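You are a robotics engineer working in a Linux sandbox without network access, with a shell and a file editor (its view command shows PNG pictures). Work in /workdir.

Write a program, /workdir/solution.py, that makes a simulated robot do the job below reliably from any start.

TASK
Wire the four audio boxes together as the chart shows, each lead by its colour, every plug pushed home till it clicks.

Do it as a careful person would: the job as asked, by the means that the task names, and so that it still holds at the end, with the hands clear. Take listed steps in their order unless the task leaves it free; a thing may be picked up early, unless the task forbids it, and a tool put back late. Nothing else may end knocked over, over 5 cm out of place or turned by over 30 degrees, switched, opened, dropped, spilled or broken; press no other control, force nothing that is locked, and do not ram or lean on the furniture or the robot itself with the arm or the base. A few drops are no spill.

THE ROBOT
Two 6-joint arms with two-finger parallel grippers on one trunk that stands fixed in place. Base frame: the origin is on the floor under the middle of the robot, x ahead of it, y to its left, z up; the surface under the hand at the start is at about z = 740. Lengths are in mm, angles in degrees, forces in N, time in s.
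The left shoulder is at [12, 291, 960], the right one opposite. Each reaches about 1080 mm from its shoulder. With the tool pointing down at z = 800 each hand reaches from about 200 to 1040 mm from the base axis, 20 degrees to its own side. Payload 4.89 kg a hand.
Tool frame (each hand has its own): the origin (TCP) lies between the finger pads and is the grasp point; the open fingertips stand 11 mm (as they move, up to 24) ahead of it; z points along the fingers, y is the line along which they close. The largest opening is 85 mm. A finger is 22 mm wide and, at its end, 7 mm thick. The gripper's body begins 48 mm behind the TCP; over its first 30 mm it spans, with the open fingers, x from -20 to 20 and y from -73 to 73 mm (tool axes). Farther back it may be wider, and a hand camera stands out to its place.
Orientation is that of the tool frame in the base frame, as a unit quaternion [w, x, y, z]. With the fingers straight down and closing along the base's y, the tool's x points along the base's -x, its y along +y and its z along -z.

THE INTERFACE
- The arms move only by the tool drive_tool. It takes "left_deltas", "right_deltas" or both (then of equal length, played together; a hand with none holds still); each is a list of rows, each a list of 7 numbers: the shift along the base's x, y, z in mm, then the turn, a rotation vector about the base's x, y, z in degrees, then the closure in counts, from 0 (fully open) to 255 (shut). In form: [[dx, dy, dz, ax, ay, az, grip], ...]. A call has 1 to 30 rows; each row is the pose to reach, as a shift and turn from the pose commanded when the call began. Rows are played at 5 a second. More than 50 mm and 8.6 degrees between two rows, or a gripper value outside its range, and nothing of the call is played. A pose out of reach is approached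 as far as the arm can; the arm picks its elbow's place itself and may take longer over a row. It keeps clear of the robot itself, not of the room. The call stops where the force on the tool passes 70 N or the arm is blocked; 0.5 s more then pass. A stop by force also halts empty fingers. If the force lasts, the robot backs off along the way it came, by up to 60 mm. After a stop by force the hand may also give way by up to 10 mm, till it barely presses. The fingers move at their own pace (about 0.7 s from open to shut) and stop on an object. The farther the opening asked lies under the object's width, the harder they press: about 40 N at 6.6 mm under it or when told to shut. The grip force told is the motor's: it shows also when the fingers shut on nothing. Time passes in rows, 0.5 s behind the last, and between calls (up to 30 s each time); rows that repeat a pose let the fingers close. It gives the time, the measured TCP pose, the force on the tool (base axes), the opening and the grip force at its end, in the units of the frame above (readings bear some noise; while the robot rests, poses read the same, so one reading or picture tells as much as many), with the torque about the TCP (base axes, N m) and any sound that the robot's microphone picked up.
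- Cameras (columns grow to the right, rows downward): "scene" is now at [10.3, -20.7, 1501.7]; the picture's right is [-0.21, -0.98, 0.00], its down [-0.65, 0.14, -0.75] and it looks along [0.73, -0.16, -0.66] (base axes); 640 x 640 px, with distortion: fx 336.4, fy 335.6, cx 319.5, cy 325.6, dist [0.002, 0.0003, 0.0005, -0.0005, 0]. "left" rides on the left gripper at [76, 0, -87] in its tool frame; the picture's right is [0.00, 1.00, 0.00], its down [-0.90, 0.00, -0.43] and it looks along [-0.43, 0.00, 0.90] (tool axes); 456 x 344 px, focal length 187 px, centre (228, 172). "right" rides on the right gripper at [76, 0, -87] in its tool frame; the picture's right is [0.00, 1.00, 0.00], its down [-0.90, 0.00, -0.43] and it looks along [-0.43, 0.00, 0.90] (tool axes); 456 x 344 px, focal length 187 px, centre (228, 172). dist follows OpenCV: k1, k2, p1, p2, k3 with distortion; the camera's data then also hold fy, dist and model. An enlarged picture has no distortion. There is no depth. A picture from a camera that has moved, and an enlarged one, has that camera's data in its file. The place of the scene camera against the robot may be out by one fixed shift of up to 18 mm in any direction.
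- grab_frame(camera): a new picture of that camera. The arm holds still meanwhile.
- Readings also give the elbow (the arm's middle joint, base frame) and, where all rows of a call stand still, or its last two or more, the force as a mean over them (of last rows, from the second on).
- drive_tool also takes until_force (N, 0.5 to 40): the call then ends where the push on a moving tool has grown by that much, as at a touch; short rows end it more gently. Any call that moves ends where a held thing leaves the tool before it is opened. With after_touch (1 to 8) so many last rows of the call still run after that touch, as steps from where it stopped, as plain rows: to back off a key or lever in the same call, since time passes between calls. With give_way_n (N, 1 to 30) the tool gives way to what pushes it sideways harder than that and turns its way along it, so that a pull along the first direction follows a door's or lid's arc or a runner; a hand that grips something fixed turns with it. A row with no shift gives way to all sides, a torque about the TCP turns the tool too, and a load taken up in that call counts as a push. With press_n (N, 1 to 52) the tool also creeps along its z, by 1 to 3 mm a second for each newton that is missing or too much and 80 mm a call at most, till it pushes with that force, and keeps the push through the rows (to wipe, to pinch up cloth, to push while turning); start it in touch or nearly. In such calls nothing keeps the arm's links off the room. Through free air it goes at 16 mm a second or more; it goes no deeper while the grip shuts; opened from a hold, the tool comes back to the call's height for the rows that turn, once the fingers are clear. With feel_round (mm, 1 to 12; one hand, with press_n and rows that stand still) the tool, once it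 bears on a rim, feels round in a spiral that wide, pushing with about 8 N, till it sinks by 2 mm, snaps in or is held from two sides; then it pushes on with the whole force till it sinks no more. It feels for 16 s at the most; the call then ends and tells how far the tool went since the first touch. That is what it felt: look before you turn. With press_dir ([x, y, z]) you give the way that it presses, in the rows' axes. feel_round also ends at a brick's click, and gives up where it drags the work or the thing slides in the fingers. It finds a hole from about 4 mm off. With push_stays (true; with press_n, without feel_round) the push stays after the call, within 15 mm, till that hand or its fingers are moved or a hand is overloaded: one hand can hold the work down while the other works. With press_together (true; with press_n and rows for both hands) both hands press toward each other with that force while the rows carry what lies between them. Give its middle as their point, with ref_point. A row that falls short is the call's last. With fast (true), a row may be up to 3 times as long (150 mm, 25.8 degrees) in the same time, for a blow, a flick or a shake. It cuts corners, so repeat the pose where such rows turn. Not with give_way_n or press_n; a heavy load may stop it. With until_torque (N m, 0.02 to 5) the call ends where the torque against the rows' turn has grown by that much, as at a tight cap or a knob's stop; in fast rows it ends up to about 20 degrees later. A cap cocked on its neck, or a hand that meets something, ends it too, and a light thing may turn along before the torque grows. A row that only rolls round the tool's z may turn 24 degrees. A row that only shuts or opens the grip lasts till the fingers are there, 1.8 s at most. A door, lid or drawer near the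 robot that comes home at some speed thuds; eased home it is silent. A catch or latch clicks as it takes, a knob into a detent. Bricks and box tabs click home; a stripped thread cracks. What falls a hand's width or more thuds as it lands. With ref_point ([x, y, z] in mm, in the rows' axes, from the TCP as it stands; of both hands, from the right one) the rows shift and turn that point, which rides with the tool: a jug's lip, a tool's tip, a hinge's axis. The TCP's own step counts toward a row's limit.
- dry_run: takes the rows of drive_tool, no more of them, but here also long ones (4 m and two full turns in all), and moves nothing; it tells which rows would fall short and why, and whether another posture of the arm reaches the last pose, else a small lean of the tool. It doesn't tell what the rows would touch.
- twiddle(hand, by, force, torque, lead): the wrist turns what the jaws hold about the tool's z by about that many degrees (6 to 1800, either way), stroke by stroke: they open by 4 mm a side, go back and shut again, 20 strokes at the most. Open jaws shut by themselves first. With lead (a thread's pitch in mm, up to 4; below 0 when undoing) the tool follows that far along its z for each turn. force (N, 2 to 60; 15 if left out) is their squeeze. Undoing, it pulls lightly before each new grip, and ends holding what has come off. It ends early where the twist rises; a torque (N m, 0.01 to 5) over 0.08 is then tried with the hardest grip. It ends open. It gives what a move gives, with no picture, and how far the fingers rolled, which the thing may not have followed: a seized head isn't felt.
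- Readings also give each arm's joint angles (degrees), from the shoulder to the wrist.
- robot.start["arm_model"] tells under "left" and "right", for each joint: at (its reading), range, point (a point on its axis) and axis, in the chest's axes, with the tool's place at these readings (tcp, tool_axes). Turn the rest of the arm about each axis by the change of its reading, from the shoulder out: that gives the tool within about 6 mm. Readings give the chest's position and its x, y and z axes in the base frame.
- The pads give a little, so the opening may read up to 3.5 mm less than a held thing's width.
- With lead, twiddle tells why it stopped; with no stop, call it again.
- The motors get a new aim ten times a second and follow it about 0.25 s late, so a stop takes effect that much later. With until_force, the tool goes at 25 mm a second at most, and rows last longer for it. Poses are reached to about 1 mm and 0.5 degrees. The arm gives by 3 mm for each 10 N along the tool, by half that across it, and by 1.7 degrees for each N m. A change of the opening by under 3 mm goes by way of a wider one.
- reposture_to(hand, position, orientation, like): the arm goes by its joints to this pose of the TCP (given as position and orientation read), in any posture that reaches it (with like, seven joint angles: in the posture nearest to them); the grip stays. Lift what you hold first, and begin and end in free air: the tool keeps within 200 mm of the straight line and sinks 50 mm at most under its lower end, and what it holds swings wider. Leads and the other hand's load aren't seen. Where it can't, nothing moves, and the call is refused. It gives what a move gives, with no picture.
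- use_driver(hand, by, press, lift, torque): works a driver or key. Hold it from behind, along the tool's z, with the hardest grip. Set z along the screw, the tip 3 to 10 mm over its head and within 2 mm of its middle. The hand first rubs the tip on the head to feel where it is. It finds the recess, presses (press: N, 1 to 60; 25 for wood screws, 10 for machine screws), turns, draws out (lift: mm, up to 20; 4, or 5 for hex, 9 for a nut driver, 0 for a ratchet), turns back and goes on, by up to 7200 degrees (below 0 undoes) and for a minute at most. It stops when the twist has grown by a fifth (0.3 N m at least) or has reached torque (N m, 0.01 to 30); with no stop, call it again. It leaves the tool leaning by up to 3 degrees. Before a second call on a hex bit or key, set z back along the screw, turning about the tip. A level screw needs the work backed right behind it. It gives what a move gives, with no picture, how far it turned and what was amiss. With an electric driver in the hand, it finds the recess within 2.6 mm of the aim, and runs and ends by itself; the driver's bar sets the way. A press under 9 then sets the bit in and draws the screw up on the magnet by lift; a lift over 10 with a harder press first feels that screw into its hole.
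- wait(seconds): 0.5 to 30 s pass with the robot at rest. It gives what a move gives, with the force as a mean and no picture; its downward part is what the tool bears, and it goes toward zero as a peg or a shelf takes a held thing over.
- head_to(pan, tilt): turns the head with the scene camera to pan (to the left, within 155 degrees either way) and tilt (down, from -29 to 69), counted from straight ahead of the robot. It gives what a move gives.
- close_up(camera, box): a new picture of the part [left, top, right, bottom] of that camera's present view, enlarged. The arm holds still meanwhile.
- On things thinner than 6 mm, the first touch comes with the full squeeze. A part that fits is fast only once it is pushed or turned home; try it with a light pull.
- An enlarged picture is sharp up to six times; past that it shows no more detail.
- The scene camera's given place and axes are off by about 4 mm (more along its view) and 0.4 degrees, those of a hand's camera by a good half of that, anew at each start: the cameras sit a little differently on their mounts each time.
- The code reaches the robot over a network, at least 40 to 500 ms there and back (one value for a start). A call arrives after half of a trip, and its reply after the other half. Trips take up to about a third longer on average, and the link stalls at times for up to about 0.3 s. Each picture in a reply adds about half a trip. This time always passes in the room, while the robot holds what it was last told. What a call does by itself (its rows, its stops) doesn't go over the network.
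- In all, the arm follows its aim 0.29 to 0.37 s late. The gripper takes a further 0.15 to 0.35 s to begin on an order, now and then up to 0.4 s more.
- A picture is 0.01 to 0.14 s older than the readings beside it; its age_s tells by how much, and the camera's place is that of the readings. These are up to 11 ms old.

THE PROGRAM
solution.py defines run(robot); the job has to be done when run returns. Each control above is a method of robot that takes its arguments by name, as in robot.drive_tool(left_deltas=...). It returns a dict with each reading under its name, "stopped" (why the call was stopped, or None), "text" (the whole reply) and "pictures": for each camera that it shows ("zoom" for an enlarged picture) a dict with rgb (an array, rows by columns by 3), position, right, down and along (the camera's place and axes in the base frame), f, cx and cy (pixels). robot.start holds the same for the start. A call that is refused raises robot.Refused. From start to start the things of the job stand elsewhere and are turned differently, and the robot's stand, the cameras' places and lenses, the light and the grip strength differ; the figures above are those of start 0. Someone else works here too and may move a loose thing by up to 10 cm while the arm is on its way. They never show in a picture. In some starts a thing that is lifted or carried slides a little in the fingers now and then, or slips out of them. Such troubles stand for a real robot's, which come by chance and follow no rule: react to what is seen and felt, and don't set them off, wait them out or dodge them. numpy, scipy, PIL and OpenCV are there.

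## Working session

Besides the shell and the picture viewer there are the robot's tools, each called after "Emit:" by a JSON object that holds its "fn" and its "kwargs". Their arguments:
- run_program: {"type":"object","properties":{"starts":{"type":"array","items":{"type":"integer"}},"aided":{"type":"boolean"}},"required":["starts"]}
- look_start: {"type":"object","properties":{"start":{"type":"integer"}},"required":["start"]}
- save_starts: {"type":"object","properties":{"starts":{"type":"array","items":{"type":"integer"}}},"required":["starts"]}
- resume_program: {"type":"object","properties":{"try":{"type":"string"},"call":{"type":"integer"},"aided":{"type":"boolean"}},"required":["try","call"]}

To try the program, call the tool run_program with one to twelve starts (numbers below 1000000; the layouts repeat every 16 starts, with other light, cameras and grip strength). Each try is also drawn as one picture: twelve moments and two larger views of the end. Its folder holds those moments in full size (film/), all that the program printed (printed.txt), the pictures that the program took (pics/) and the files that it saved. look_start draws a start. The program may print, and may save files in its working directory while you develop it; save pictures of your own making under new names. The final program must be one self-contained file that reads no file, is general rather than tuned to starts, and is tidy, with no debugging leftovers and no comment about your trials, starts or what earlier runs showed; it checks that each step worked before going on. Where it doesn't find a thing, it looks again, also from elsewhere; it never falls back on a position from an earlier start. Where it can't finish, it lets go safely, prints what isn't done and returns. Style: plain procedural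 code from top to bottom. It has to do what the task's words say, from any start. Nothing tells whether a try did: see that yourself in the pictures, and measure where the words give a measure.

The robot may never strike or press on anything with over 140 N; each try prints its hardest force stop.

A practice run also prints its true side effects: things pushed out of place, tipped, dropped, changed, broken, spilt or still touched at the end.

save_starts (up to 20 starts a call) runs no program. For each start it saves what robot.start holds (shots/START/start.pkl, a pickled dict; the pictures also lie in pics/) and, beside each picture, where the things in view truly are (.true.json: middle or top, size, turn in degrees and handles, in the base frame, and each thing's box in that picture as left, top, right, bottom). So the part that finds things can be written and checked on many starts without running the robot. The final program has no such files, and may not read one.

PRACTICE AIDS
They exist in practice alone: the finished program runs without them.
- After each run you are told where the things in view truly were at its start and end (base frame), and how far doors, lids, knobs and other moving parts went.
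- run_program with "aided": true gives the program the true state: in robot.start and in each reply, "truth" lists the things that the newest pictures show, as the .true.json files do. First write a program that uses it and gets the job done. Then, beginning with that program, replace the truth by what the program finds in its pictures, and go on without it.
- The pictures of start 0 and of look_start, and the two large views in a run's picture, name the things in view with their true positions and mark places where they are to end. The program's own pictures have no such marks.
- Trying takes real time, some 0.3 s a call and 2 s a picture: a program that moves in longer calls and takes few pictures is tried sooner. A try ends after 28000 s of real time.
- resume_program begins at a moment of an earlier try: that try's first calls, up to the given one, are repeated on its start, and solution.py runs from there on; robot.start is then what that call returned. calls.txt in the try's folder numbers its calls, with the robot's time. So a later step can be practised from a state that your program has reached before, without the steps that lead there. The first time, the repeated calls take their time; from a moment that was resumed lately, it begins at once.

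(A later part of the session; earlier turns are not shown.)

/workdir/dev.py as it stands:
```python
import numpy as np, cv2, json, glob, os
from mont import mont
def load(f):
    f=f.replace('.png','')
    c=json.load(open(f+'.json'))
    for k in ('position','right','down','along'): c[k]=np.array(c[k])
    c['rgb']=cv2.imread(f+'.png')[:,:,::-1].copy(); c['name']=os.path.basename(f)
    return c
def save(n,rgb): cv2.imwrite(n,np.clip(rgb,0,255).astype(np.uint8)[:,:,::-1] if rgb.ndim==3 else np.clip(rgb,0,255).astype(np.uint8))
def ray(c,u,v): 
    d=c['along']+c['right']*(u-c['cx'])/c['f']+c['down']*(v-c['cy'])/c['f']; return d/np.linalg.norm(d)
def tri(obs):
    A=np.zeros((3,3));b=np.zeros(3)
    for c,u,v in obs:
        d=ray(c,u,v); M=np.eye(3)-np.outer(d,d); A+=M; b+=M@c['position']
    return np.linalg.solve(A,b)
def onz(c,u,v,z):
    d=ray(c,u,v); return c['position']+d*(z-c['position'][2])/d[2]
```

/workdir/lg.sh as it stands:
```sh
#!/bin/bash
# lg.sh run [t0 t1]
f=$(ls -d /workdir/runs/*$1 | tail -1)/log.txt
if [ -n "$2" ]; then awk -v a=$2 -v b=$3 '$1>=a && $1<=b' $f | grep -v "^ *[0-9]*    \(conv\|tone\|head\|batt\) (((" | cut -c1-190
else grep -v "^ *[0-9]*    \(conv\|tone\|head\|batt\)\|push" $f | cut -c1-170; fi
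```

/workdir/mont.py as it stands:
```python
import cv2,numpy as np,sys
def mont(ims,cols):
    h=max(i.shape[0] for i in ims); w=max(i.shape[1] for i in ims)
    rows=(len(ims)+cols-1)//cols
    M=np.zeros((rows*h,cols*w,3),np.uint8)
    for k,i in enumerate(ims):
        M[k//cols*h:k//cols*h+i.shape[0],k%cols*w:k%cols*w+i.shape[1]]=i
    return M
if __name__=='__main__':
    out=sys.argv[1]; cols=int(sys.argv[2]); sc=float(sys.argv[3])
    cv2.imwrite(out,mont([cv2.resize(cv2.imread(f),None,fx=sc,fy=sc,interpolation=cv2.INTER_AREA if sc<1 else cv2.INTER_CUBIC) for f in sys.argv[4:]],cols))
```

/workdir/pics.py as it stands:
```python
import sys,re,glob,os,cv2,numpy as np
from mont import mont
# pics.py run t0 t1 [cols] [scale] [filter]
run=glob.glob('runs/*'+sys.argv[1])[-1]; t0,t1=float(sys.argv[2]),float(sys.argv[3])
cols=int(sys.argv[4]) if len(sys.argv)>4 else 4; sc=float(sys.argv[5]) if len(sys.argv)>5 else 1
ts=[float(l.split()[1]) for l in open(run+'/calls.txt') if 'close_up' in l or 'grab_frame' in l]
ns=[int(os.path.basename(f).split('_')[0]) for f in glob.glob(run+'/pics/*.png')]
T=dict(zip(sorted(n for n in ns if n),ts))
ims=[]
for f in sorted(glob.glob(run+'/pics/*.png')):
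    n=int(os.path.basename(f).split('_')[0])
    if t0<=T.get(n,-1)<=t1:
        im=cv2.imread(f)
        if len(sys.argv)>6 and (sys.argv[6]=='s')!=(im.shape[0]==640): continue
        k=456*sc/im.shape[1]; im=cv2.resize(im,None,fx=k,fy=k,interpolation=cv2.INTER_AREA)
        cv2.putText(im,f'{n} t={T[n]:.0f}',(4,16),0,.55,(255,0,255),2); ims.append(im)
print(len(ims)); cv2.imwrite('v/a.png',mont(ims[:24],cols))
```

```bash
cd /workdir && ./lg.sh 029_start107 450 1000 | grep -v gap | grep -v push | cut -c1-150
```

```text
 452    tone (([-0. ,  0.1,  0. ]), ([1. , 0.2, 0.2, 1. , 1. ]))
 452    head (([ 0., -0., -0.]), ([0.3, 1. , 0.6]))
 452    conv (([-2.4, -0.7,  0.3]), ([0.8, 0.4]))
 452    batt (([ 0., -0., -0.]), ([1. , 0.7]))
 452   doubtful {('converter', 0), ('battery', 1)}
 452 survey 7 [('r', 2.0), ('w', 2.0), ('y', 2.0), ('y', 2.0), ('r', 1.9)]
 452   ends [(7, 2.0), (7, 2.0), (45, 0.6), (43, 0.9)]
 452 white s,d,yaw -38 71 -17 -> ('tone control', 0) ['right', 22, 0, 713, 7]
 462   look [-1.   0.9  0.2] z 7.2 dyaw 1 tilt 3 sc 1.89 fit 0.78
 462   blocked False 130 15
 472    stop: row 7 (right hand): the force on the tool changed by as much as was asked; the  {'until_force': 5}
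 472    touch [0.4 0.8 3. ]
 472    wider 3.0
 478    stop: row 6 (right hand): the force on the tool changed by as much as was asked; the  {'until_force': 5}
 478    touch [-1.4  1.2  8.1]
 478   draw relief 24 248 26 teth 0 to -91 56 short 8.3 w 29.1
 492    tone (([ 0. , -0.1, -0. ]), ([1. , 0.2, 0.2, 1. , 1. ]))
 492    head (([-0.,  0.,  0.]), ([0.3, 1. , 0.6]))
 492    conv (([0.1, 0. , 0. ]), ([0.8, 0.4]))
 492    batt (([-0.,  0., -0.]), ([1. , 0.7]))
 492   doubtful {('converter', 0), ('battery', 1)}
 492 survey 7 [('r', 2.0), ('w', 2.0), ('y', 2.0), ('y', 2.0), ('r', 1.9)]
 492   ends [(6, 2.0), (6, 2.0), (46, 0.6), (44, 0.9)]
 492 white s,d,yaw -37 70 -19 -> ('tone control', 0) ['right', 22, 0, 713, 7]
 502   look [-1.1  1.6  0.5] z 7.5 dyaw 2 tilt 3 sc 1.87 fit 0.78
 502   crowded 101 slide 58 -27 room 11
 502   blocked False 58 11
 513    stop: row 7 (right hand): the force on the tool changed by as much as was asked; the  {'until_force': 5}
 513    touch [0.2 0.4 3.5]
 513    wider 3.5
 518    stop: row 5 (right hand): the force on the tool changed by as much as was asked; the  {'until_force': 5}
 518    touch [0.1 1.1 8.1]
 518   draw relief 24 312 26 teth 1 to -75 30 short 8.1 w 29.1
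 533    tone (([ 0.,  0., -0.]), ([1. , 0.3, 0.2, 1. , 1. ]))
 533    head (([ 0., -0.,  0.]), ([0.3, 1. , 0.6]))
 533    conv (([0., 0., 0.]), ([0.8, 0.4]))
 533    batt (([-0., -0., -0.]), ([1. , 0.7]))
 533   doubtful {('converter', 0), ('battery', 1)}
 533 survey 7 [('r', 2.0), ('w', 2.0), ('y', 2.0), ('y', 2.0), ('r', 2.0)]
 533   ends [(5, 2.0), (6, 2.0), (45, 0.6), (46, 0.7)]
 533 white s,d,yaw -36 70 -19 -> ('tone control', 0) ['right', 22, 0, 713, 7]
 543   look [-0.7  0.6  0.2] z 7.2 dyaw 1 tilt 4 sc 1.93 fit 0.78
 543   crowded 83 slide 59 -35 room 10
 543   blocked False 59 10
 552    stop: row 7 (right hand): the force on the tool changed by as much as was asked; the  {'until_force': 5}
 552    touch [0.  0.1 3.9]
 552    wider 3.8
 557    stop: row 5 (right hand): the force on the tool changed by as much as was asked; the  {'until_force': 5}
 557    touch [-0.4  0.7  7.9]
 557   draw relief 24 328 26 teth 1 to -90 54 short 7.9 w 29.5
 572    tone (([0. , 0.1, 0. ]), ([1. , 0.2, 0.2, 1. , 1. ]))
 572    head (([ 0.,  0., -0.]), ([0.3, 1. , 0.6]))
 572    conv (([-0. ,  0.1, -0. ]), ([0.8, 0.4]))
 572    batt (([0., 0., 0.]), ([1. , 0.7]))
 572   doubtful {('converter', 0), ('battery', 1)}
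 572 survey 7 [('r', 2.0), ('y', 2.0), ('w', 2.0), ('y', 2.0), ('r', 1.9)]
 572   ends [(7, 2.0), (7, 2.0), (46, 0.6), (44, 0.9)]
 572 white s,d,yaw -34 68 -21 -> ('tone control', 0) ['right', 22, 0, 713, 6]
 582   look [-1.4  1.9  0.5] z 7.5 dyaw 0 tilt 2 sc 1.95 fit 0.98
 582   crowded 28 slide 69 -35 room 8
 587    stop: row 5 (right hand): the force on the tool changed by as much as was asked; the  {'until_force': 5}
 587    touch [-1.4  2.6  8. ]
 587   grip [28, 2, 18, 2] False w 17.9
 601    tone (([ 0.,  0., -0.]), ([1. , 0.5, 0.2, 1. , 1. ]))
 601    head (([-0., -0., -0.]), ([0.3, 1. , 0.6]))
 601    conv (([ 0., -0., -0.]), ([0.8, 0.4]))
 601    batt (([-0., -0., -0.]), ([1. , 0.7]))
 601   doubtful {('converter', 0), ('battery', 1)}
 601 survey 7 [('r', 2.0), ('y', 2.0), ('w', 2.0), ('y', 2.0), ('r', 1.9)]
 601   ends [(7, 2.0), (7, 2.0), (45, 0.6), (44, 0.9)]
 601 white s,d,yaw -34 70 -22 -> ('tone control', 0) ['right', 22, 0, 713, 7]
 611   look [-0.5  0.7  0.5] z 7.5 dyaw 1 tilt 2 sc 1.95 fit 1.0
 611   blocked True 24 6
 620    stop: row 7 (right hand): the force on the tool changed by as much as was asked; the  {'until_force': 5}
 620    touch [0.9 0.5 5. ]
 620    wider 4.9
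 626    stop: row 6 (right hand): the force on the tool changed by as much as was asked; the  {'until_force': 5}
 626    touch [0.2 1.5 8. ]
 626   draw relief 24 387 27 teth 1 to -86 51 short 8.1 w 29.2
 641    tone (([0., 0., 0.]), ([1. , 0.4, 0.2, 1. , 1. ]))
 641    head (([-0.,  0.,  0.]), ([0.3, 1. , 0.6]))
 641    conv (([-0. , -0.1,  0. ]), ([0.8, 0.4]))
 641    batt (([0., 0., 0.]), ([1. , 0.7]))
 641   doubtful {('converter', 0), ('battery', 1)}
 641 survey 7 [('r', 2.0), ('y', 2.0), ('w', 2.0), ('y', 2.0), ('r', 1.9)]
 641   ends [(7, 2.0), (7, 2.0), (45, 0.6), (47, 0.6)]
 641 white s,d,yaw -34 69 -22 -> ('tone control', 0) ['right', 22, 0, 713, 6]
 650   look [-0.8  1.1  0.1] z 7.1 dyaw 1 tilt 2 sc 1.93 fit 1.0
 655    stop: row 6 (right hand): the force on the tool changed by as much as was asked; the  {'until_force': 5}
 655    touch [0.8 3.6 5.5]
 655   grip [25, 2, 18, 2] False w 17.8
 669    tone (([-0.,  0., -0.]), ([1. , 0.4, 0.2, 1. , 1. ]))
 669    head (([0., 0., 0.]), ([0.3, 1. , 0.6]))
 669    conv (([0. , 0.1, 0. ]), ([0.8, 0.4]))
 669    batt (([0., 0., 0.]), ([1. , 0.7]))
 669   doubtful {('converter', 0), ('battery', 1)}
 669 survey 7 [('r', 2.0), ('y', 2.0), ('w', 2.0), ('y', 2.0), ('r', 1.9)]
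 669   ends [(7, 2.0), (6, 2.0), (46, 0.6), (44, 0.9)]
 669 white s,d,yaw -33 69 -22 -> ('tone control', 0) ['right', 22, 0, 713, 6]
 679   look [-1.5  1.7  0.8] z 7.8 dyaw 1 tilt 2 sc 1.95 fit 0.98
 679   blocked True 23 5
 689    stop: row 7 (right hand): the force on the tool changed by as much as was asked; the  {'until_force': 5}
 689    touch [ 1.  -0.4  4.7]
 689    wider 4.5
 694    stop: row 6 (right hand): the force on the tool changed by as much as was asked; the  {'until_force': 5}
 694    touch [-0.4  2.5  7. ]
 694   draw relief 24 467 27 teth 1 to -86 50 short 7.3 w 29.3
 709    tone (([-0., -0.,  0.]), ([1. , 0.4, 0.2, 1. , 1. ]))
 709    head (([ 0., -0., -0.]), ([0.3, 1. , 0.6]))
 709    conv (([-0., -0., -0.]), ([0.8, 0.5]))
 709    batt (([ 0., -0.,  0.]), ([1. , 0.7]))
 709   doubtful {('converter', 0), ('battery', 1)}
 709 survey 7 [('r', 2.0), ('y', 2.0), ('y', 2.0), ('w', 2.0), ('r', 1.9)]
 709   ends [(6, 2.0), (6, 2.0), (46, 0.6), (46, 0.7)]
 709 white s,d,yaw -33 69 -21 -> ('tone control', 0) ['right', 22, 0, 713, 6]
 720   look [-0.7  0.4  0.8] z 7.8 dyaw -1 tilt 2 sc 1.95 fit 0.98
 724    stop: row 6 (right hand): the force on the tool changed by as much as was asked; the  {'until_force': 5}
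 724    touch [0.2 2.1 6.1]
 724   grip [24, 2, 18, 2] False w 18.2
 738    tone (([0., 0., 0.]), ([1. , 0.4, 0.3, 1. , 1. ]))
 738    head (([-0.,  0., -0.]), ([0.3, 1. , 0.6]))
 738    conv (([0., 0., 0.]), ([0.8, 0.4]))
 738    batt (([-0.,  0., -0.]), ([1. , 0.7]))
 738   doubtful {('converter', 0), ('battery', 1)}
 738 survey 7 [('r', 2.0), ('y', 2.0), ('w', 2.0), ('y', 2.0), ('r', 1.9)]
 738   ends [(7, 2.0), (7, 2.0), (45, 0.6), (46, 0.7)]
 738 white s,d,yaw -33 69 -21 -> ('tone control', 0) ['right', 22, 0, 713, 6]
 749   look [ 0.2 -0.8 -0.8] z 6.2 dyaw -1 tilt -2 sc 1.97 fit 0.82
 749   blocked True 21 4
 760    stop: row 7 (right hand): the force on the tool changed by as much as was asked; the  {'until_force': 5}
 760    touch [0.3 0.8 4.1]
 760    wider 4.1
 765    stop: row 5 (right hand): the force on the tool changed by as much as was asked; the  {'until_force': 5}
 765    touch [-0.1  1.5  7.8]
 765   draw relief 24 542 26 teth 1 to -85 48 short 7.9 w 28.9
 780    tone (([-0. , -0.1, -0. ]), ([1. , 0.4, 0.3, 1. , 1. ]))
 780    head (([-0.,  0.,  0.]), ([0.3, 1. , 0.6]))
 780    conv (([-0. , -0.1,  0. ]), ([0.8, 0.4]))
 780    batt (([0., 0., 0.]), ([1. , 0.7]))
 780   doubtful {('converter', 0), ('battery', 1)}
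 780 survey 7 [('r', 2.0), ('y', 2.0), ('w', 2.0), ('y', 2.0), ('r', 1.9)]
 780   ends [(7, 2.0), (7, 2.0), (46, 0.6), (44, 0.9)]
 780 white s,d,yaw -33 68 -22 -> ('tone control', 0) ['right', 22, 0, 713, 5]
 790   look [-0.8  0.9  0.3] z 7.3 dyaw 0 tilt -2 sc 1.95 fit 0.86
 795    stop: row 7 (right hand): the force on the tool changed by as much as was asked; the  {'until_force': 5}
 795    touch [-0.3  2.5  5.8]
 795   grip [23, 2, 18, 2] False w 18.9
 809    tone (([ 0. ,  0.1, -0. ]), ([1. , 0.4, 0.2, 1. , 1. ]))
 809    head (([ 0., -0., -0.]), ([0.3, 1. , 0.6]))
 809    conv (([-0., -0., -0.]), ([0.8, 0.4]))
 809    batt (([ 0., -0., -0.]), ([1. , 0.7]))
 809   doubtful {('converter', 0), ('battery', 1)}
 809 survey 7 [('r', 2.0), ('y', 2.0), ('w', 2.0), ('y', 2.0), ('r', 1.9)]
 809   ends [(7, 2.0), (6, 2.0), (45, 0.6), (44, 0.9)]
 809 white s,d,yaw -33 68 -22 -> ('tone control', 0) ['right', 22, 0, 713, 5]
 819   look [-0.6  0.6  0.2] z 7.2 dyaw 0 tilt 2 sc 1.94 fit 1.0
 819   blocked True 21 4
 830    stop: row 7 (right hand): the force on the tool changed by as much as was asked; the  {'until_force': 5}
 830    touch [0.4 1.  3.5]
 830    wider 3.5
 835    stop: row 5 (right hand): the force on the tool changed by as much as was asked; the  {'until_force': 5}
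 835    touch [-0.5  0.8  8. ]
 835   draw relief 24 593 26 teth 1 to 44 58 short 8.0 w 28.9
 850    tone (([-0., -0., -0.]), ([1. , 0.4, 0.2, 1. , 1. ]))
 850    head (([0., 0., 0.]), ([0.3, 1. , 0.6]))
 850    conv (([ 0. ,  0.1, -0. ]), ([0.8, 0.4]))
 850    batt (([0., 0., 0.]), ([1. , 0.7]))
 850   doubtful {('converter', 0), ('battery', 1)}
 850 survey 7 [('r', 2.0), ('y', 2.0), ('w', 2.0), ('y', 2.0), ('r', 1.9)]
 850   ends [(6, 2.0), (7, 2.0), (45, 0.6), (44, 0.9)]
 850 white s,d,yaw -32 67 -23 -> ('tone control', 0) ['right', 22, 0, 713, 3]
 859   look [-0.8  0.9 -0.3] z 6.7 dyaw 1 tilt -2 sc 1.95 fit 0.84
 859   crowded 27 slide 60 -35 room 6
 864    stop: row 5 (right hand): the force on the tool changed by as much as was asked; the  {'until_force': 5}
 864    touch [-0.8  2.7  7.7]
 864   grip [27, 2, 18, 2] False w 18.9
 878    tone (([-0., -0., -0.]), ([1. , 0.4, 0.2, 1. , 1. ]))
 878    head (([ 0., -0., -0.]), ([0.3, 1. , 0.6]))
 878    conv (([-0., -0., -0.]), ([0.8, 0.4]))
 878    batt (([-0., -0., -0.]), ([1. , 0.7]))
 878   doubtful {('converter', 0), ('battery', 1)}
 878 survey 7 [('r', 2.0), ('y', 2.0), ('w', 2.0), ('y', 2.0), ('r', 1.9)]
 878   ends [(6, 2.0), (6, 2.0), (46, 0.6), (44, 0.9)]
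 878 white s,d,yaw -32 67 -23 -> ('tone control', 0) ['right', 22, 0, 713, 4]
 888   look [-0.6  1.2  0.1] z 7.1 dyaw 1 tilt -1 sc 1.97 fit 0.88
 888   blocked True 25 3
 904   draw cord 0 638 122 teth 1 to -47 103 short -0.4 w 3.0
 919    tone (([-0.,  0.,  0.]), ([1. , 0.4, 0.2, 1. , 1. ]))
 919    head (([-0. ,  0.1,  0. ]), ([0.3, 1. , 0.6]))
 919    conv (([ 0.,  0., -0.]), ([0.8, 0.4]))
 919    batt (([-0. ,  0.1,  0. ]), ([1. , 0.7]))
 919   doubtful {('converter', 0), ('battery', 1)}
 919 survey 7 [('r', 2.0), ('y', 2.0), ('y', 2.0), ('r', 2.0), ('w', 1.8)]
 919   ends [(9, 1.8), (8, 1.8), (41, 0.6), (41, 0.8)]
 919 white s,d,yaw -37 108 -30 -> ('tone control', 0) ['right', 22, 0, 728, 7]
 929   look [-0.4  0.7 -0.8] z 6.2 dyaw 0 tilt 2 sc 2.05 fit 0.98
 933    stop: row 6 (right hand): the force on the tool changed by as much as was asked; the  {'until_force': 5}
 933    touch [-0.4  3.2  7. ]
 933   grip [20, 0, 18, 2] False w 18.2
 948    tone (([ 0., -0.,  0.]), ([1. , 0.4, 0.2, 1. , 1. ]))
 948    head (([-0. , -0.1, -0. ]), ([0.3, 1. , 0.6]))
 948    conv (([ 0., -0.,  0.]), ([0.8, 0.4]))
 948    batt (([-0. , -0.1, -0. ]), ([1. , 0.7]))
 948   doubtful {('converter', 0), ('battery', 1)}
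 948 survey 7 [('r', 2.0), ('y', 2.0), ('y', 2.0), ('r', 2.0), ('w', 1.9)]
 948   ends [(8, 1.9), (8, 1.9), (44, 0.6), (43, 0.9)]
 948 white s,d,yaw -37 107 -30 -> ('tone control', 0) ['right', 22, 0, 728, 7]
 958   look [-0.5  0.3  0.3] z 7.3 dyaw 0 tilt 2 sc 2.04 fit 0.98
 958   blocked True 19 37
 977   draw pin 24 114 33 teth 0 to -104 68 short 0.5 w 6.5
 992    tone (([ 0., -0.,  0.]), ([1. , 0.4, 0.2, 1. , 1. ]))
 992    head (([ 0., -0., -0.]), ([0.3, 1. , 0.6]))
 992    conv (([-0. ,  0.1,  0. ]), ([0.8, 0.4]))
 992    batt (([ 0., -0.,  0.]), ([1. , 0.7]))
 992   doubtful {('converter', 0), ('battery', 1)}
 992 survey 7 [('r', 2.0), ('w', 2.0), ('y', 2.0), ('y', 2.0), ('r', 2.0)]
 992   ends [(4, 2.0), (4, 2.0), (16, 1.1), (48, 0.4)]
 992 white s,d,yaw -98 64 -9 -> ('tone control', 0) ['right', 22, 0, 749, 7]
```

```bash
cd /workdir && ./lg.sh 029_start103 540 1160 | grep -v gap | grep -v push | cut -c1-150
```

```text
 545   in 17.9 [-4.8, 3.4, 4.0]
 551   home True [ 0.4  0.8 -0.2] 16
 565    tone (([-0.1, -0. ,  0. ]), ([1. , 0.1, 0. , 1. , 0.6]))
 565    head (([ 1.2, -0.8, -0.1]), ([0.1, 0. , 0.6]))
 565    conv (([0., 0., 0.]), ([1. , 0.4]))
 565    batt (([ 0.1, -0. , -0. ]), ([0.6, 0.5]))
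 565 survey 9 [('w', 2.0), ('r', 1.7), ('w', 1.7)]
 565   ends [(26, 1.7), (12, 1.3), (38, 0.7), (40, 0.5)]
 565 red s,d,yaw -12 34 47 -> ('tone control', 3) ['right', 29, 0, 559, -14]
 575   look [-0.1  0.8 -1.1] z 5.9 dyaw -5 tilt 3 sc 1.75 fit 0.78
 575   blocked False 488 -13
 586    stop: row 7 (right hand): the force on the tool changed by as much as was asked; the  {'until_force': 5}
 586    touch [-1.3 -0.7  2.8]
 586    wider 2.9
 597    stop: row 5 (right hand): the force on the tool changed by as much as was asked; the  {'until_force': 3.5}
 597   draw cord 0 587 134 teth 1 to -89 51 short -0.3 w 3.3
 602    stop: row 6 (right hand): the force on the tool changed by as much as was asked; the  {'until_force': 2.5}
 604    pull [1.1, -0.5, -0.2]
 616    tone (([ 0.1,  0. , -0. ]), ([1. , 0.1, 0. , 1. , 0.6]))
 616    head (([ 0. , -0. , -0.1]), ([0.2, 0. , 0.5]))
 616    conv (([-0.1,  0. ,  0. ]), ([1. , 0.4]))
 616    batt (([-0.,  0.,  0.]), ([0.6, 0.5]))
 616 survey 9 [('w', 2.0), ('r', 1.9), ('w', 1.7)]
 616   ends [(22, 1.9), (6, 1.7), (44, 0.6), (44, 0.5)]
 616 red s,d,yaw -29 31 45 -> ('tone control', 3) ['right', 22, 0, 611, -12]
 626   look [-3.1  1.5 -0.9] z 6.1 dyaw 3 tilt -2 sc 1.48 fit 0.7
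 626   crowded 140 slide 267 -51 room -10
 626   blocked False 140 -9
 638    stop: row 7 (right hand): the force on the tool changed by as much as was asked; the  {'until_force': 5}
 638    touch [ 0.3 -0.1  2.6]
 643    stop: row 7 (right hand): the force on the tool changed by as much as was asked; the  {'until_force': 3.5}
 643   draw cord 0 439 111 teth 1 to -81 51 short 2.5 w 1.2
 646    pull [1.4, -2.3, -0.1]
 650    stop: row 5 (right hand): the force on the tool changed by as much as was asked; the  {'until_force': 2.5}
 651    pull [1.2, -1.8, -0.4]
 664    tone (([-0., -0.,  0.]), ([1. , 0. , 0.1, 1. , 0.6]))
 664    head (([0., 0., 0.]), ([0.1, 0.1, 0.6]))
 664    conv (([-0., -0., -0.]), ([1. , 0.4]))
 664    batt (([0., 0., 0.]), ([0.6, 0.5]))
 664 survey 9 [('w', 2.0), ('r', 1.9), ('w', 1.7)]
 664   ends [(4, 1.9), (4, 1.9), (46, 0.4), (42, 0.7)]
 664 red s,d,yaw -52 33 52 -> ('tone control', 3) ['right', 35, 0, 564, -15]
 674   look [-3.   0.6 -1.1] z 5.9 dyaw -1 tilt 2 sc 2.05 fit 0.82
 674   crowded 259 slide 216 -27 room -13
 674   blocked False 216 -13
 690    stop: row 6 (right hand): the force on the tool changed by as much as was asked; the  {'until_force': 3.5}
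 690   draw cord 0 297 110 teth 1 to -85 50 short 2.4 w 0.0
 693    pull [1.7, -2.9, 0.8]
 696    stop: row 4 (right hand): the force on the tool changed by as much as was asked; the  {'until_force': 2.5}
 698    pull [0.6, -0.8, -0.6]
 711    tone (([-0.,  0., -0.]), ([1. , 0. , 0.3, 1. , 0.6]))
 711    head (([-0.,  0., -0.]), ([0.1, 0. , 0.5]))
 711    conv (([-0.,  0.,  0.]), ([1. , 0.4]))
 711    batt (([ 0., -0., -0.]), ([0.6, 0.5]))
 711 survey 9 [('w', 2.0), ('r', 1.9), ('w', 1.7)]
 711   ends [(3, 1.9), (3, 1.9), (44, 0.5), (46, 0.5)]
 711 red s,d,yaw -46 34 50 -> ('tone control', 3) ['right', 22, 0, 623, -14]
 722   look [-2.8  0.7  0.2] z 7.2 dyaw 0 tilt 2 sc 1.98 fit 0.9
 722   crowded 260 slide 215 -27 room -13
 722   blocked False 215 -13
 738    stop: row 6 (right hand): the force on the tool changed by as much as was asked; the  {'until_force': 3.5}
 738   draw cord 0 352 110 teth 1 to -80 50 short 0.1 w 2.8
 741    pull [2.3, -3.6, 0.7]
 745    stop: row 5 (right hand): the force on the tool changed by as much as was asked; the  {'until_force': 2.5}
 746    pull [-0.1, -0.7, -0.7]
 759    tone (([-0.,  0., -0.]), ([1. , 0. , 0.2, 1. , 0.6]))
 759    head (([-0.1,  0. , -0. ]), ([0.1, 0.1, 0.5]))
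 759    conv (([ 0.1, -0. ,  0. ]), ([1. , 0.4]))
 759    batt (([-0.1,  0. , -0. ]), ([0.6, 0.5]))
 759 survey 9 [('w', 2.0), ('r', 1.8), ('w', 1.7)]
 759   ends [(4, 1.8), (4, 1.8)]
 759 red s,d,yaw -65 31 51 -> ('tone control', 3) ['right', 15, 0, 642, -8]
 769   look [-2.3 -0.5 -1. ] z 6.0 dyaw 1 tilt 2 sc 2.05 fit 0.96
 769   crowded 113 slide 226 -43 room -10
 769   blocked False 113 -7
 780    stop: row 7 (right hand): the force on the tool changed by as much as was asked; the  {'until_force': 5}
 780    touch [-0.7 -0.5  2.6]
 780    wider 2.6
 791    stop: row 3 (right hand): the force on the tool changed by as much as was asked; the  {'until_force': 3.5}
 791   draw cord 0 113 63 teth 0 to -68 70 short 1.5 w 2.8
 805    tone (([ 0.1, -0. ,  0. ]), ([1. , 0. , 0.4, 1. , 0.6]))
 805    head (([0., 0., 0.]), ([0.1, 0. , 0.6]))
 805    conv (([-0.1,  0. ,  0. ]), ([1. , 0.4]))
 805    batt (([ 0., -0.,  0.]), ([0.6, 0.5]))
 805 survey 9 [('w', 2.0), ('w', 1.7), ('r', 1.3)]
 805   ends [(11, 1.3), (11, 1.3), (22, 0.9)]
 805 red s,d,yaw -62 29 47 -> ('tone control', 3) ['right', 15, 0, 640, -11]
 815   look [-4.4  0.5 -0.3] z 6.7 dyaw -1 tilt 2 sc 2.05 fit 0.88
 815   crowded 161 slide 266 -43 room -13
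 815   blocked False 161 -11
 826    stop: row 7 (right hand): the force on the tool changed by as much as was asked; the  {'until_force': 5}
 826    touch [-1.  -1.3  3.5]
 831   draw cord 0 278 51 teth 0 to -68 69 short 3.5 w 0.0
 845    tone (([ 0.,  0., -0.]), ([1. , 0.1, 0.4, 1. , 0.6]))
 845    head (([0.1, 0. , 0. ]), ([0.1, 0. , 0.5]))
 845    conv (([0.1, 0. , 0. ]), ([1. , 0.4]))
 845    batt (([ 0.1,  0. , -0. ]), ([0.6, 0.5]))
 845 survey 9 [('w', 2.0), ('w', 1.7), ('r', 1.7)]
 845   ends [(8, 1.7), (8, 1.6), (37, 0.6), (17, 1.0)]
 845 red s,d,yaw -61 59 57 -> ('tone control', 3) ['right', 15, 0, 623, -6]
 856   look [ 0.8  1.1 -0.6] z 6.4 dyaw -1 tilt 3 sc 2.05 fit 0.8
 856   crowded 52 slide 111 -35 room -5
 861   tight 18.0 [-0.2, -0.7, 0.0]
 863   soft 12.9 9.0
 865   grip [52, 2, 18, 0] True w 12.9
 874    stop: row 8 (right hand): the force on the tool changed by as much as was asked; the  {'until_force': 3.5}
 896    tone (([-0., -0.,  0.]), ([1. , 0.1, 0.4, 1. , 0.6]))
 896    head (([-0.1,  0. ,  0. ]), ([0.1, 0. , 0.6]))
 896    conv (([-0.1, -0.1,  0. ]), ([1. , 0.3]))
 896    batt (([-0.1,  0. , -0. ]), ([0.6, 0.5]))
 896 survey 9 [('r', 2.0), ('w', 1.9), ('w', 1.9)]
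 896   ends [(3, 2.0), (3, 2.0), (43, 0.7), (46, 0.7)]
 896 red s,d,yaw -63 58 55 -> ('tone control', 3) ['right', 15, 0, 625, -5]
 907   look [-0.9  0.3 -1.4] z 5.6 dyaw 0 tilt 3 sc 2.05 fit 0.84
 907   crowded 47 slide 140 35 room -8
 907   blocked True 47 -4
 924   draw pin 0 43 33 teth 0 to -100 57 short 0.5 w 6.2
 939    tone (([ 0.,  0., -0.]), ([1. , 0.1, 0.4, 1. , 0.6]))
 939    head (([ 0., -0., -0.]), ([0.1, 0. , 0.5]))
 939    conv (([0., 0., 0.]), ([1. , 0.3]))
 939    batt (([-0.,  0., -0.]), ([0.6, 0.5]))
 939 survey 9 [('r', 2.0), ('w', 1.9), ('w', 1.9)]
 939   ends [(2, 2.0), (2, 2.0), (17, 0.8), (44, 0.6)]
 939 red s,d,yaw -73 54 60 -> ('tone control', 3) ['right', 15, 0, 636, 2]
 949   look [-2.4 -0.  -0.5] z 6.5 dyaw 1 tilt 2 sc 2.05 fit 0.94
 956   soft 13.3 5.0
 958   grip [0, 0, 24, 0] True w 13.3
 968    stop: row 9 (right hand): the force on the tool changed by as much as was asked; the  {'until_force': 3.5}
 991    tone (([-0.1, -0. , -0. ]), ([1. , 0.1, 0.4, 1. , 0.6]))
 991    head (([ 0.1, -0. , -0. ]), ([0.1, 0. , 0.5]))
 991    conv (([ 0.1,  0. , -0. ]), ([1. , 0.3]))
 991    batt (([ 0.1, -0. , -0. ]), ([0.6, 0.5]))
 991 survey 9 [('r', 2.0), ('w', 1.9), ('w', 1.9)]
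 991   ends [(2, 2.0), (2, 2.0), (44, 0.7), (15, 0.9)]
 991 red s,d,yaw -66 54 57 -> ('tone control', 3) ['right', 15, 0, 630, -2]
1003   look [-1.2  0.3 -1.1] z 5.9 dyaw 0 tilt 2 sc 2.05 fit 0.9
1003   blocked True 13 -1
1015    stop: row 7 (right hand): the force on the tool changed by as much as was asked; the  {'until_force': 5}
1015    touch [ 0.7 -0.6  0.3]
1020   draw pin 0 103 33 teth 0 to -85 87 short 0.2 w 6.4
1035    tone (([0., 0., 0.]), ([1. , 0.1, 0.4, 1. , 0.6]))
1035    head (([-0.1,  0.1,  0. ]), ([0.1, 0. , 0.6]))
1035    conv (([-0.1, -0.1,  0. ]), ([1. , 0.3]))
1035    batt (([-0.1,  0.1,  0. ]), ([0.6, 0.5]))
1035 survey 9 [('w', 2.0), ('r', 2.0), ('w', 1.9)]
1035   ends [(2, 2.0), (2, 2.0), (45, 0.6), (45, 0.6)]
1035 red s,d,yaw -79 80 70 -> ('tone control', 3) ['right', 22, 0, 630, 7]
1047   look [-1.5 -0.4 -1.4] z 5.6 dyaw 0 tilt 1 sc 2.05 fit 0.86
1053   soft 13.1 5.5
1055   grip [0, 0, 24, 0] True w 13.1
1065    stop: row 10 (right hand): the force on the tool changed by as much as was asked; the {'until_force': 3.5}
1088    tone (([-0., -0., -0.]), ([1. , 0.1, 0.3, 1. , 0.6]))
1088    head (([ 0.1, -0.1,  0. ]), ([0.1, 0. , 0.5]))
1088    conv (([-0.1,  0. ,  0. ]), ([1. , 0.3]))
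1088    batt (([ 0.1, -0.1, -0. ]), ([0.6, 0.5]))
1088 survey 9 [('r', 2.0), ('w', 1.9), ('w', 1.9)]
1088   ends [(2, 2.0), (2, 2.0), (45, 0.5), (44, 0.7)]
1088 red s,d,yaw -77 80 68 -> ('tone control', 3) ['right', 22, 0, 628, 6]
1099   look [-0.2  0.3 -1.2] z 5.8 dyaw 1 tilt 2 sc 2.05 fit 0.88
1099   blocked True 0 6
1117   draw relief 0 30 27 teth 0 to -41 94 short -0.5 w 7.0
1121    stop: row 4 (right hand): the force on the tool changed by as much as was asked; the  {'until_force': 2.5}
1123    pull [1.4, 0.8, -1.3]
1136    tone (([0., 0., 0.]), ([1. , 0.1, 0.4, 1. , 0.6]))
1136    head (([-0.1,  0. ,  0. ]), ([0.1, 0. , 0.6]))
1136    conv (([ 0.1, -0. ,  0. ]), ([1. , 0.3]))
1136    batt (([-0.1,  0. ,  0. ]), ([0.6, 0.5]))
1136 survey 9 [('r', 2.0), ('w', 1.9), ('w', 1.9)]
1136   ends [(2, 2.0), (2, 2.0), (44, 0.6), (43, 0.7)]
1136 red s,d,yaw -52 72 49 -> ('tone control', 3) ['right', 35, 0, 548, -1]
1147   look [-2.6  0.4 -0.2] z 6.8 dyaw 1 tilt 1 sc 2.05 fit 0.8
1155   soft 12.9 7.2
1157   grip [6, 2, 20, 2] True w 12.5
1160    stop: row 1 (right hand): the force on the tool changed by as much as was asked; the  {'until_force': 3.5}
```

```bash
cd /workdir && python pics.py 029_start107 450 700 4 1 h && cp v/a.png v/a1.png && python pics.py 029_start103 560 1160 4 1 h && cp v/a.png v/a2.png
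```

```text
12
28
```

View /workdir/v/a1.png

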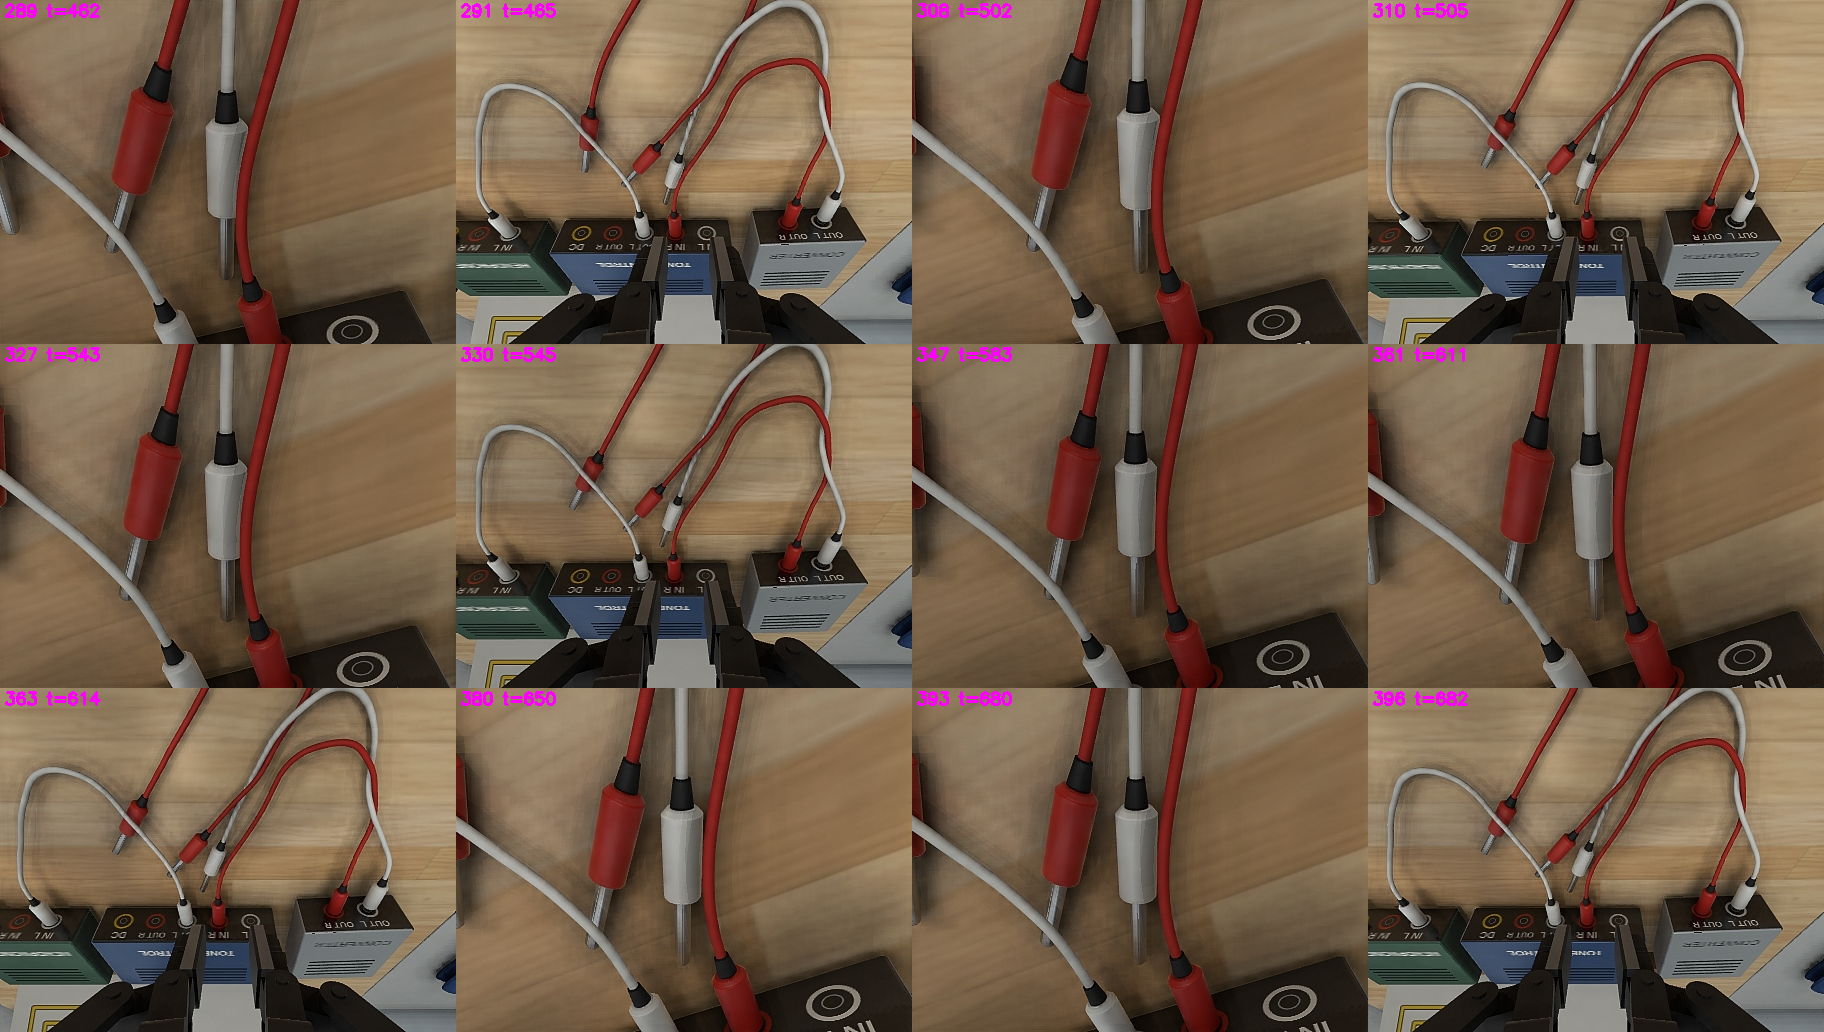

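View /workdir/v/a2.png

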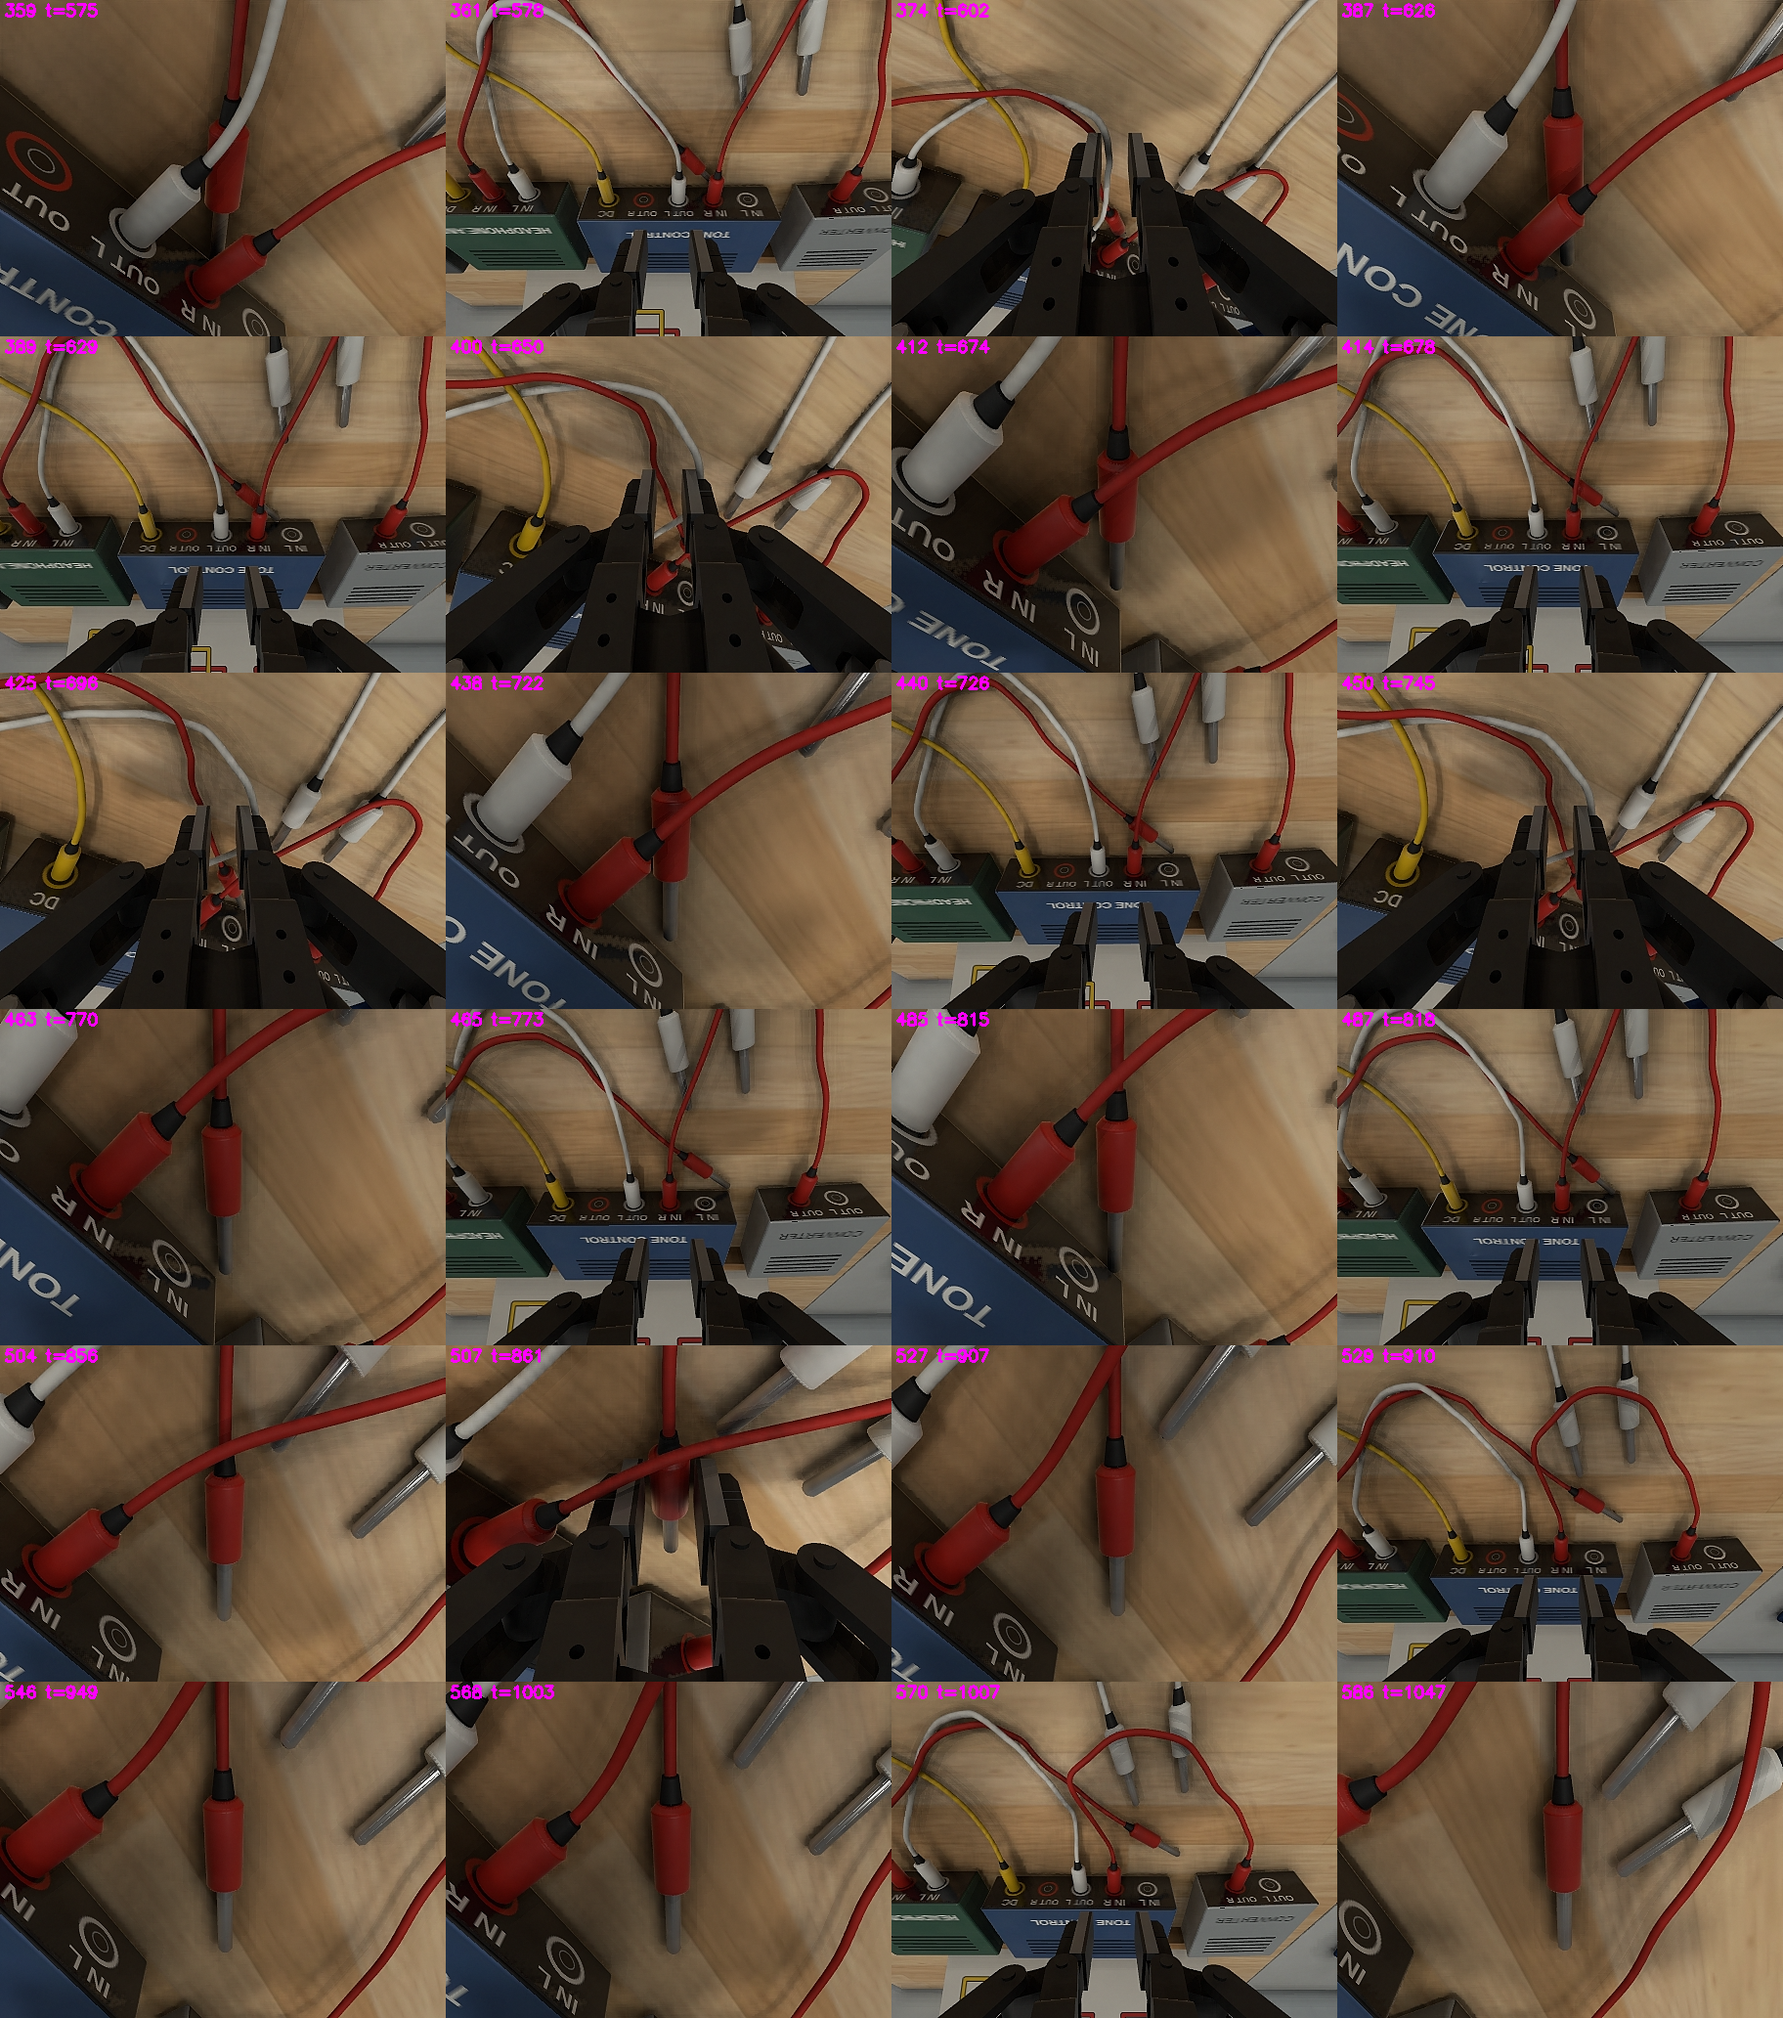

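```bash
cd /workdir && cat rp.py t15.py && ls runs | sed 's/_.*//' | uniq -c | tr '\n' ' '
```

```text
# replay helpers
for f in ('p_head','p_geo','p_box','p_plug','p_arm','p_see','p_act','p_plan'): exec(open(f+'.py').read())
from dev import *
import pickle,time,sys,json
def say(job,*w,quiet=False): print(*w)
def shots(run):
    run=glob.glob('runs/*'+run)[-1]; out=[]
    files=sorted((f for f in glob.glob(run+'/pics/*_zoom.png')),key=lambda f:int(os.path.basename(f).split('_')[0]))
    with open(run+'/states.pkl','rb') as f:
        try:
            while 1:
                n,cam,v,job=pickle.load(f)
                while files:
                    file=files.pop(0); j=json.load(open(file[:-3]+'json'))
                    if abs(j['f']-v['f'])+abs(j['cx']-v['cx'])+abs(j['cy']-v['cy'])<0.5: break
                out.append(dict(cam=cam,view=v,job=job,t=job['now']['clock'],file=file))
        except EOFError: pass
    return out
def V(s): return dict(s['view'],rgb=cv2.imread(s['file'])[:,:,::-1].astype(np.float32))
def at(S,t,cam=None): 
    S=[s for s in S if cam is None or (s['cam']=='scene')==(cam=='scene')]
    b=min(S,key=lambda s:abs(s['t']-t)); return [s for s in S if s['t']==b['t']]
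# draws: planned vs actual, and what came next
import re,glob,sys
for run in sorted(glob.glob('runs/'+sys.argv[1]+'_*')):
    L=[l.rstrip() for l in open(run+'/log.txt')]
    goes=[];cur=None
    for l in L:
        m=re.match(r'\s*(\d+) (\w+) s,d,yaw (-?\d+) (-?\d+) (-?\d+) -> \(\'(.*?)\', (\d)\) (.*)',l)
        if m: cur=dict(t=int(m[1]),c=m[2],s=int(m[3]),d=int(m[4]),y=int(m[5]),k=m[6][:4]+m[7],plan=m[8],ev=[]); goes.append(cur)
        elif cur and re.search(r'blocked|draw|grip \[|home|felt|pull \[',l): cur['ev'].append(l[5:].strip())
    for g,n in zip(goes,goes[1:]+[None]):
        dr=[e for e in g['ev'] if e.startswith('draw')]
        ok=any(e.startswith('home True') for e in g['ev'])
        if ok or g['plan']=='None' and abs(g['y'])>120: continue
        bl=[e for e in g['ev'] if e.startswith(('blocked','grip'))]
        b=re.sub(r'\s+',' ',bl[0])[:44] if bl else g['plan'][:4]
        nx=n and n['c']==g['c'] and (f"({n['s']},{n['d']},{n['y']})"+(' OK' if any(e.startswith('home True') for e in n['ev']) else ''))
        print(run[-2:],g['t'],g['c'][0],g['k'],(g['s'],g['d'],g['y']),b,'|',dr[0][5:] if dr else '-','|',nx)
      1 002       1 003      12 004       4 005       1 006       1 007       1 008       2 009       6 010      12 011       1 012       1 013       1 014       1 015       1 016       1 017      12 018       1 019      12 020       1 021       1 022       1 023       1 024       1 025       1 026       1 027      12 028      10 029 
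```

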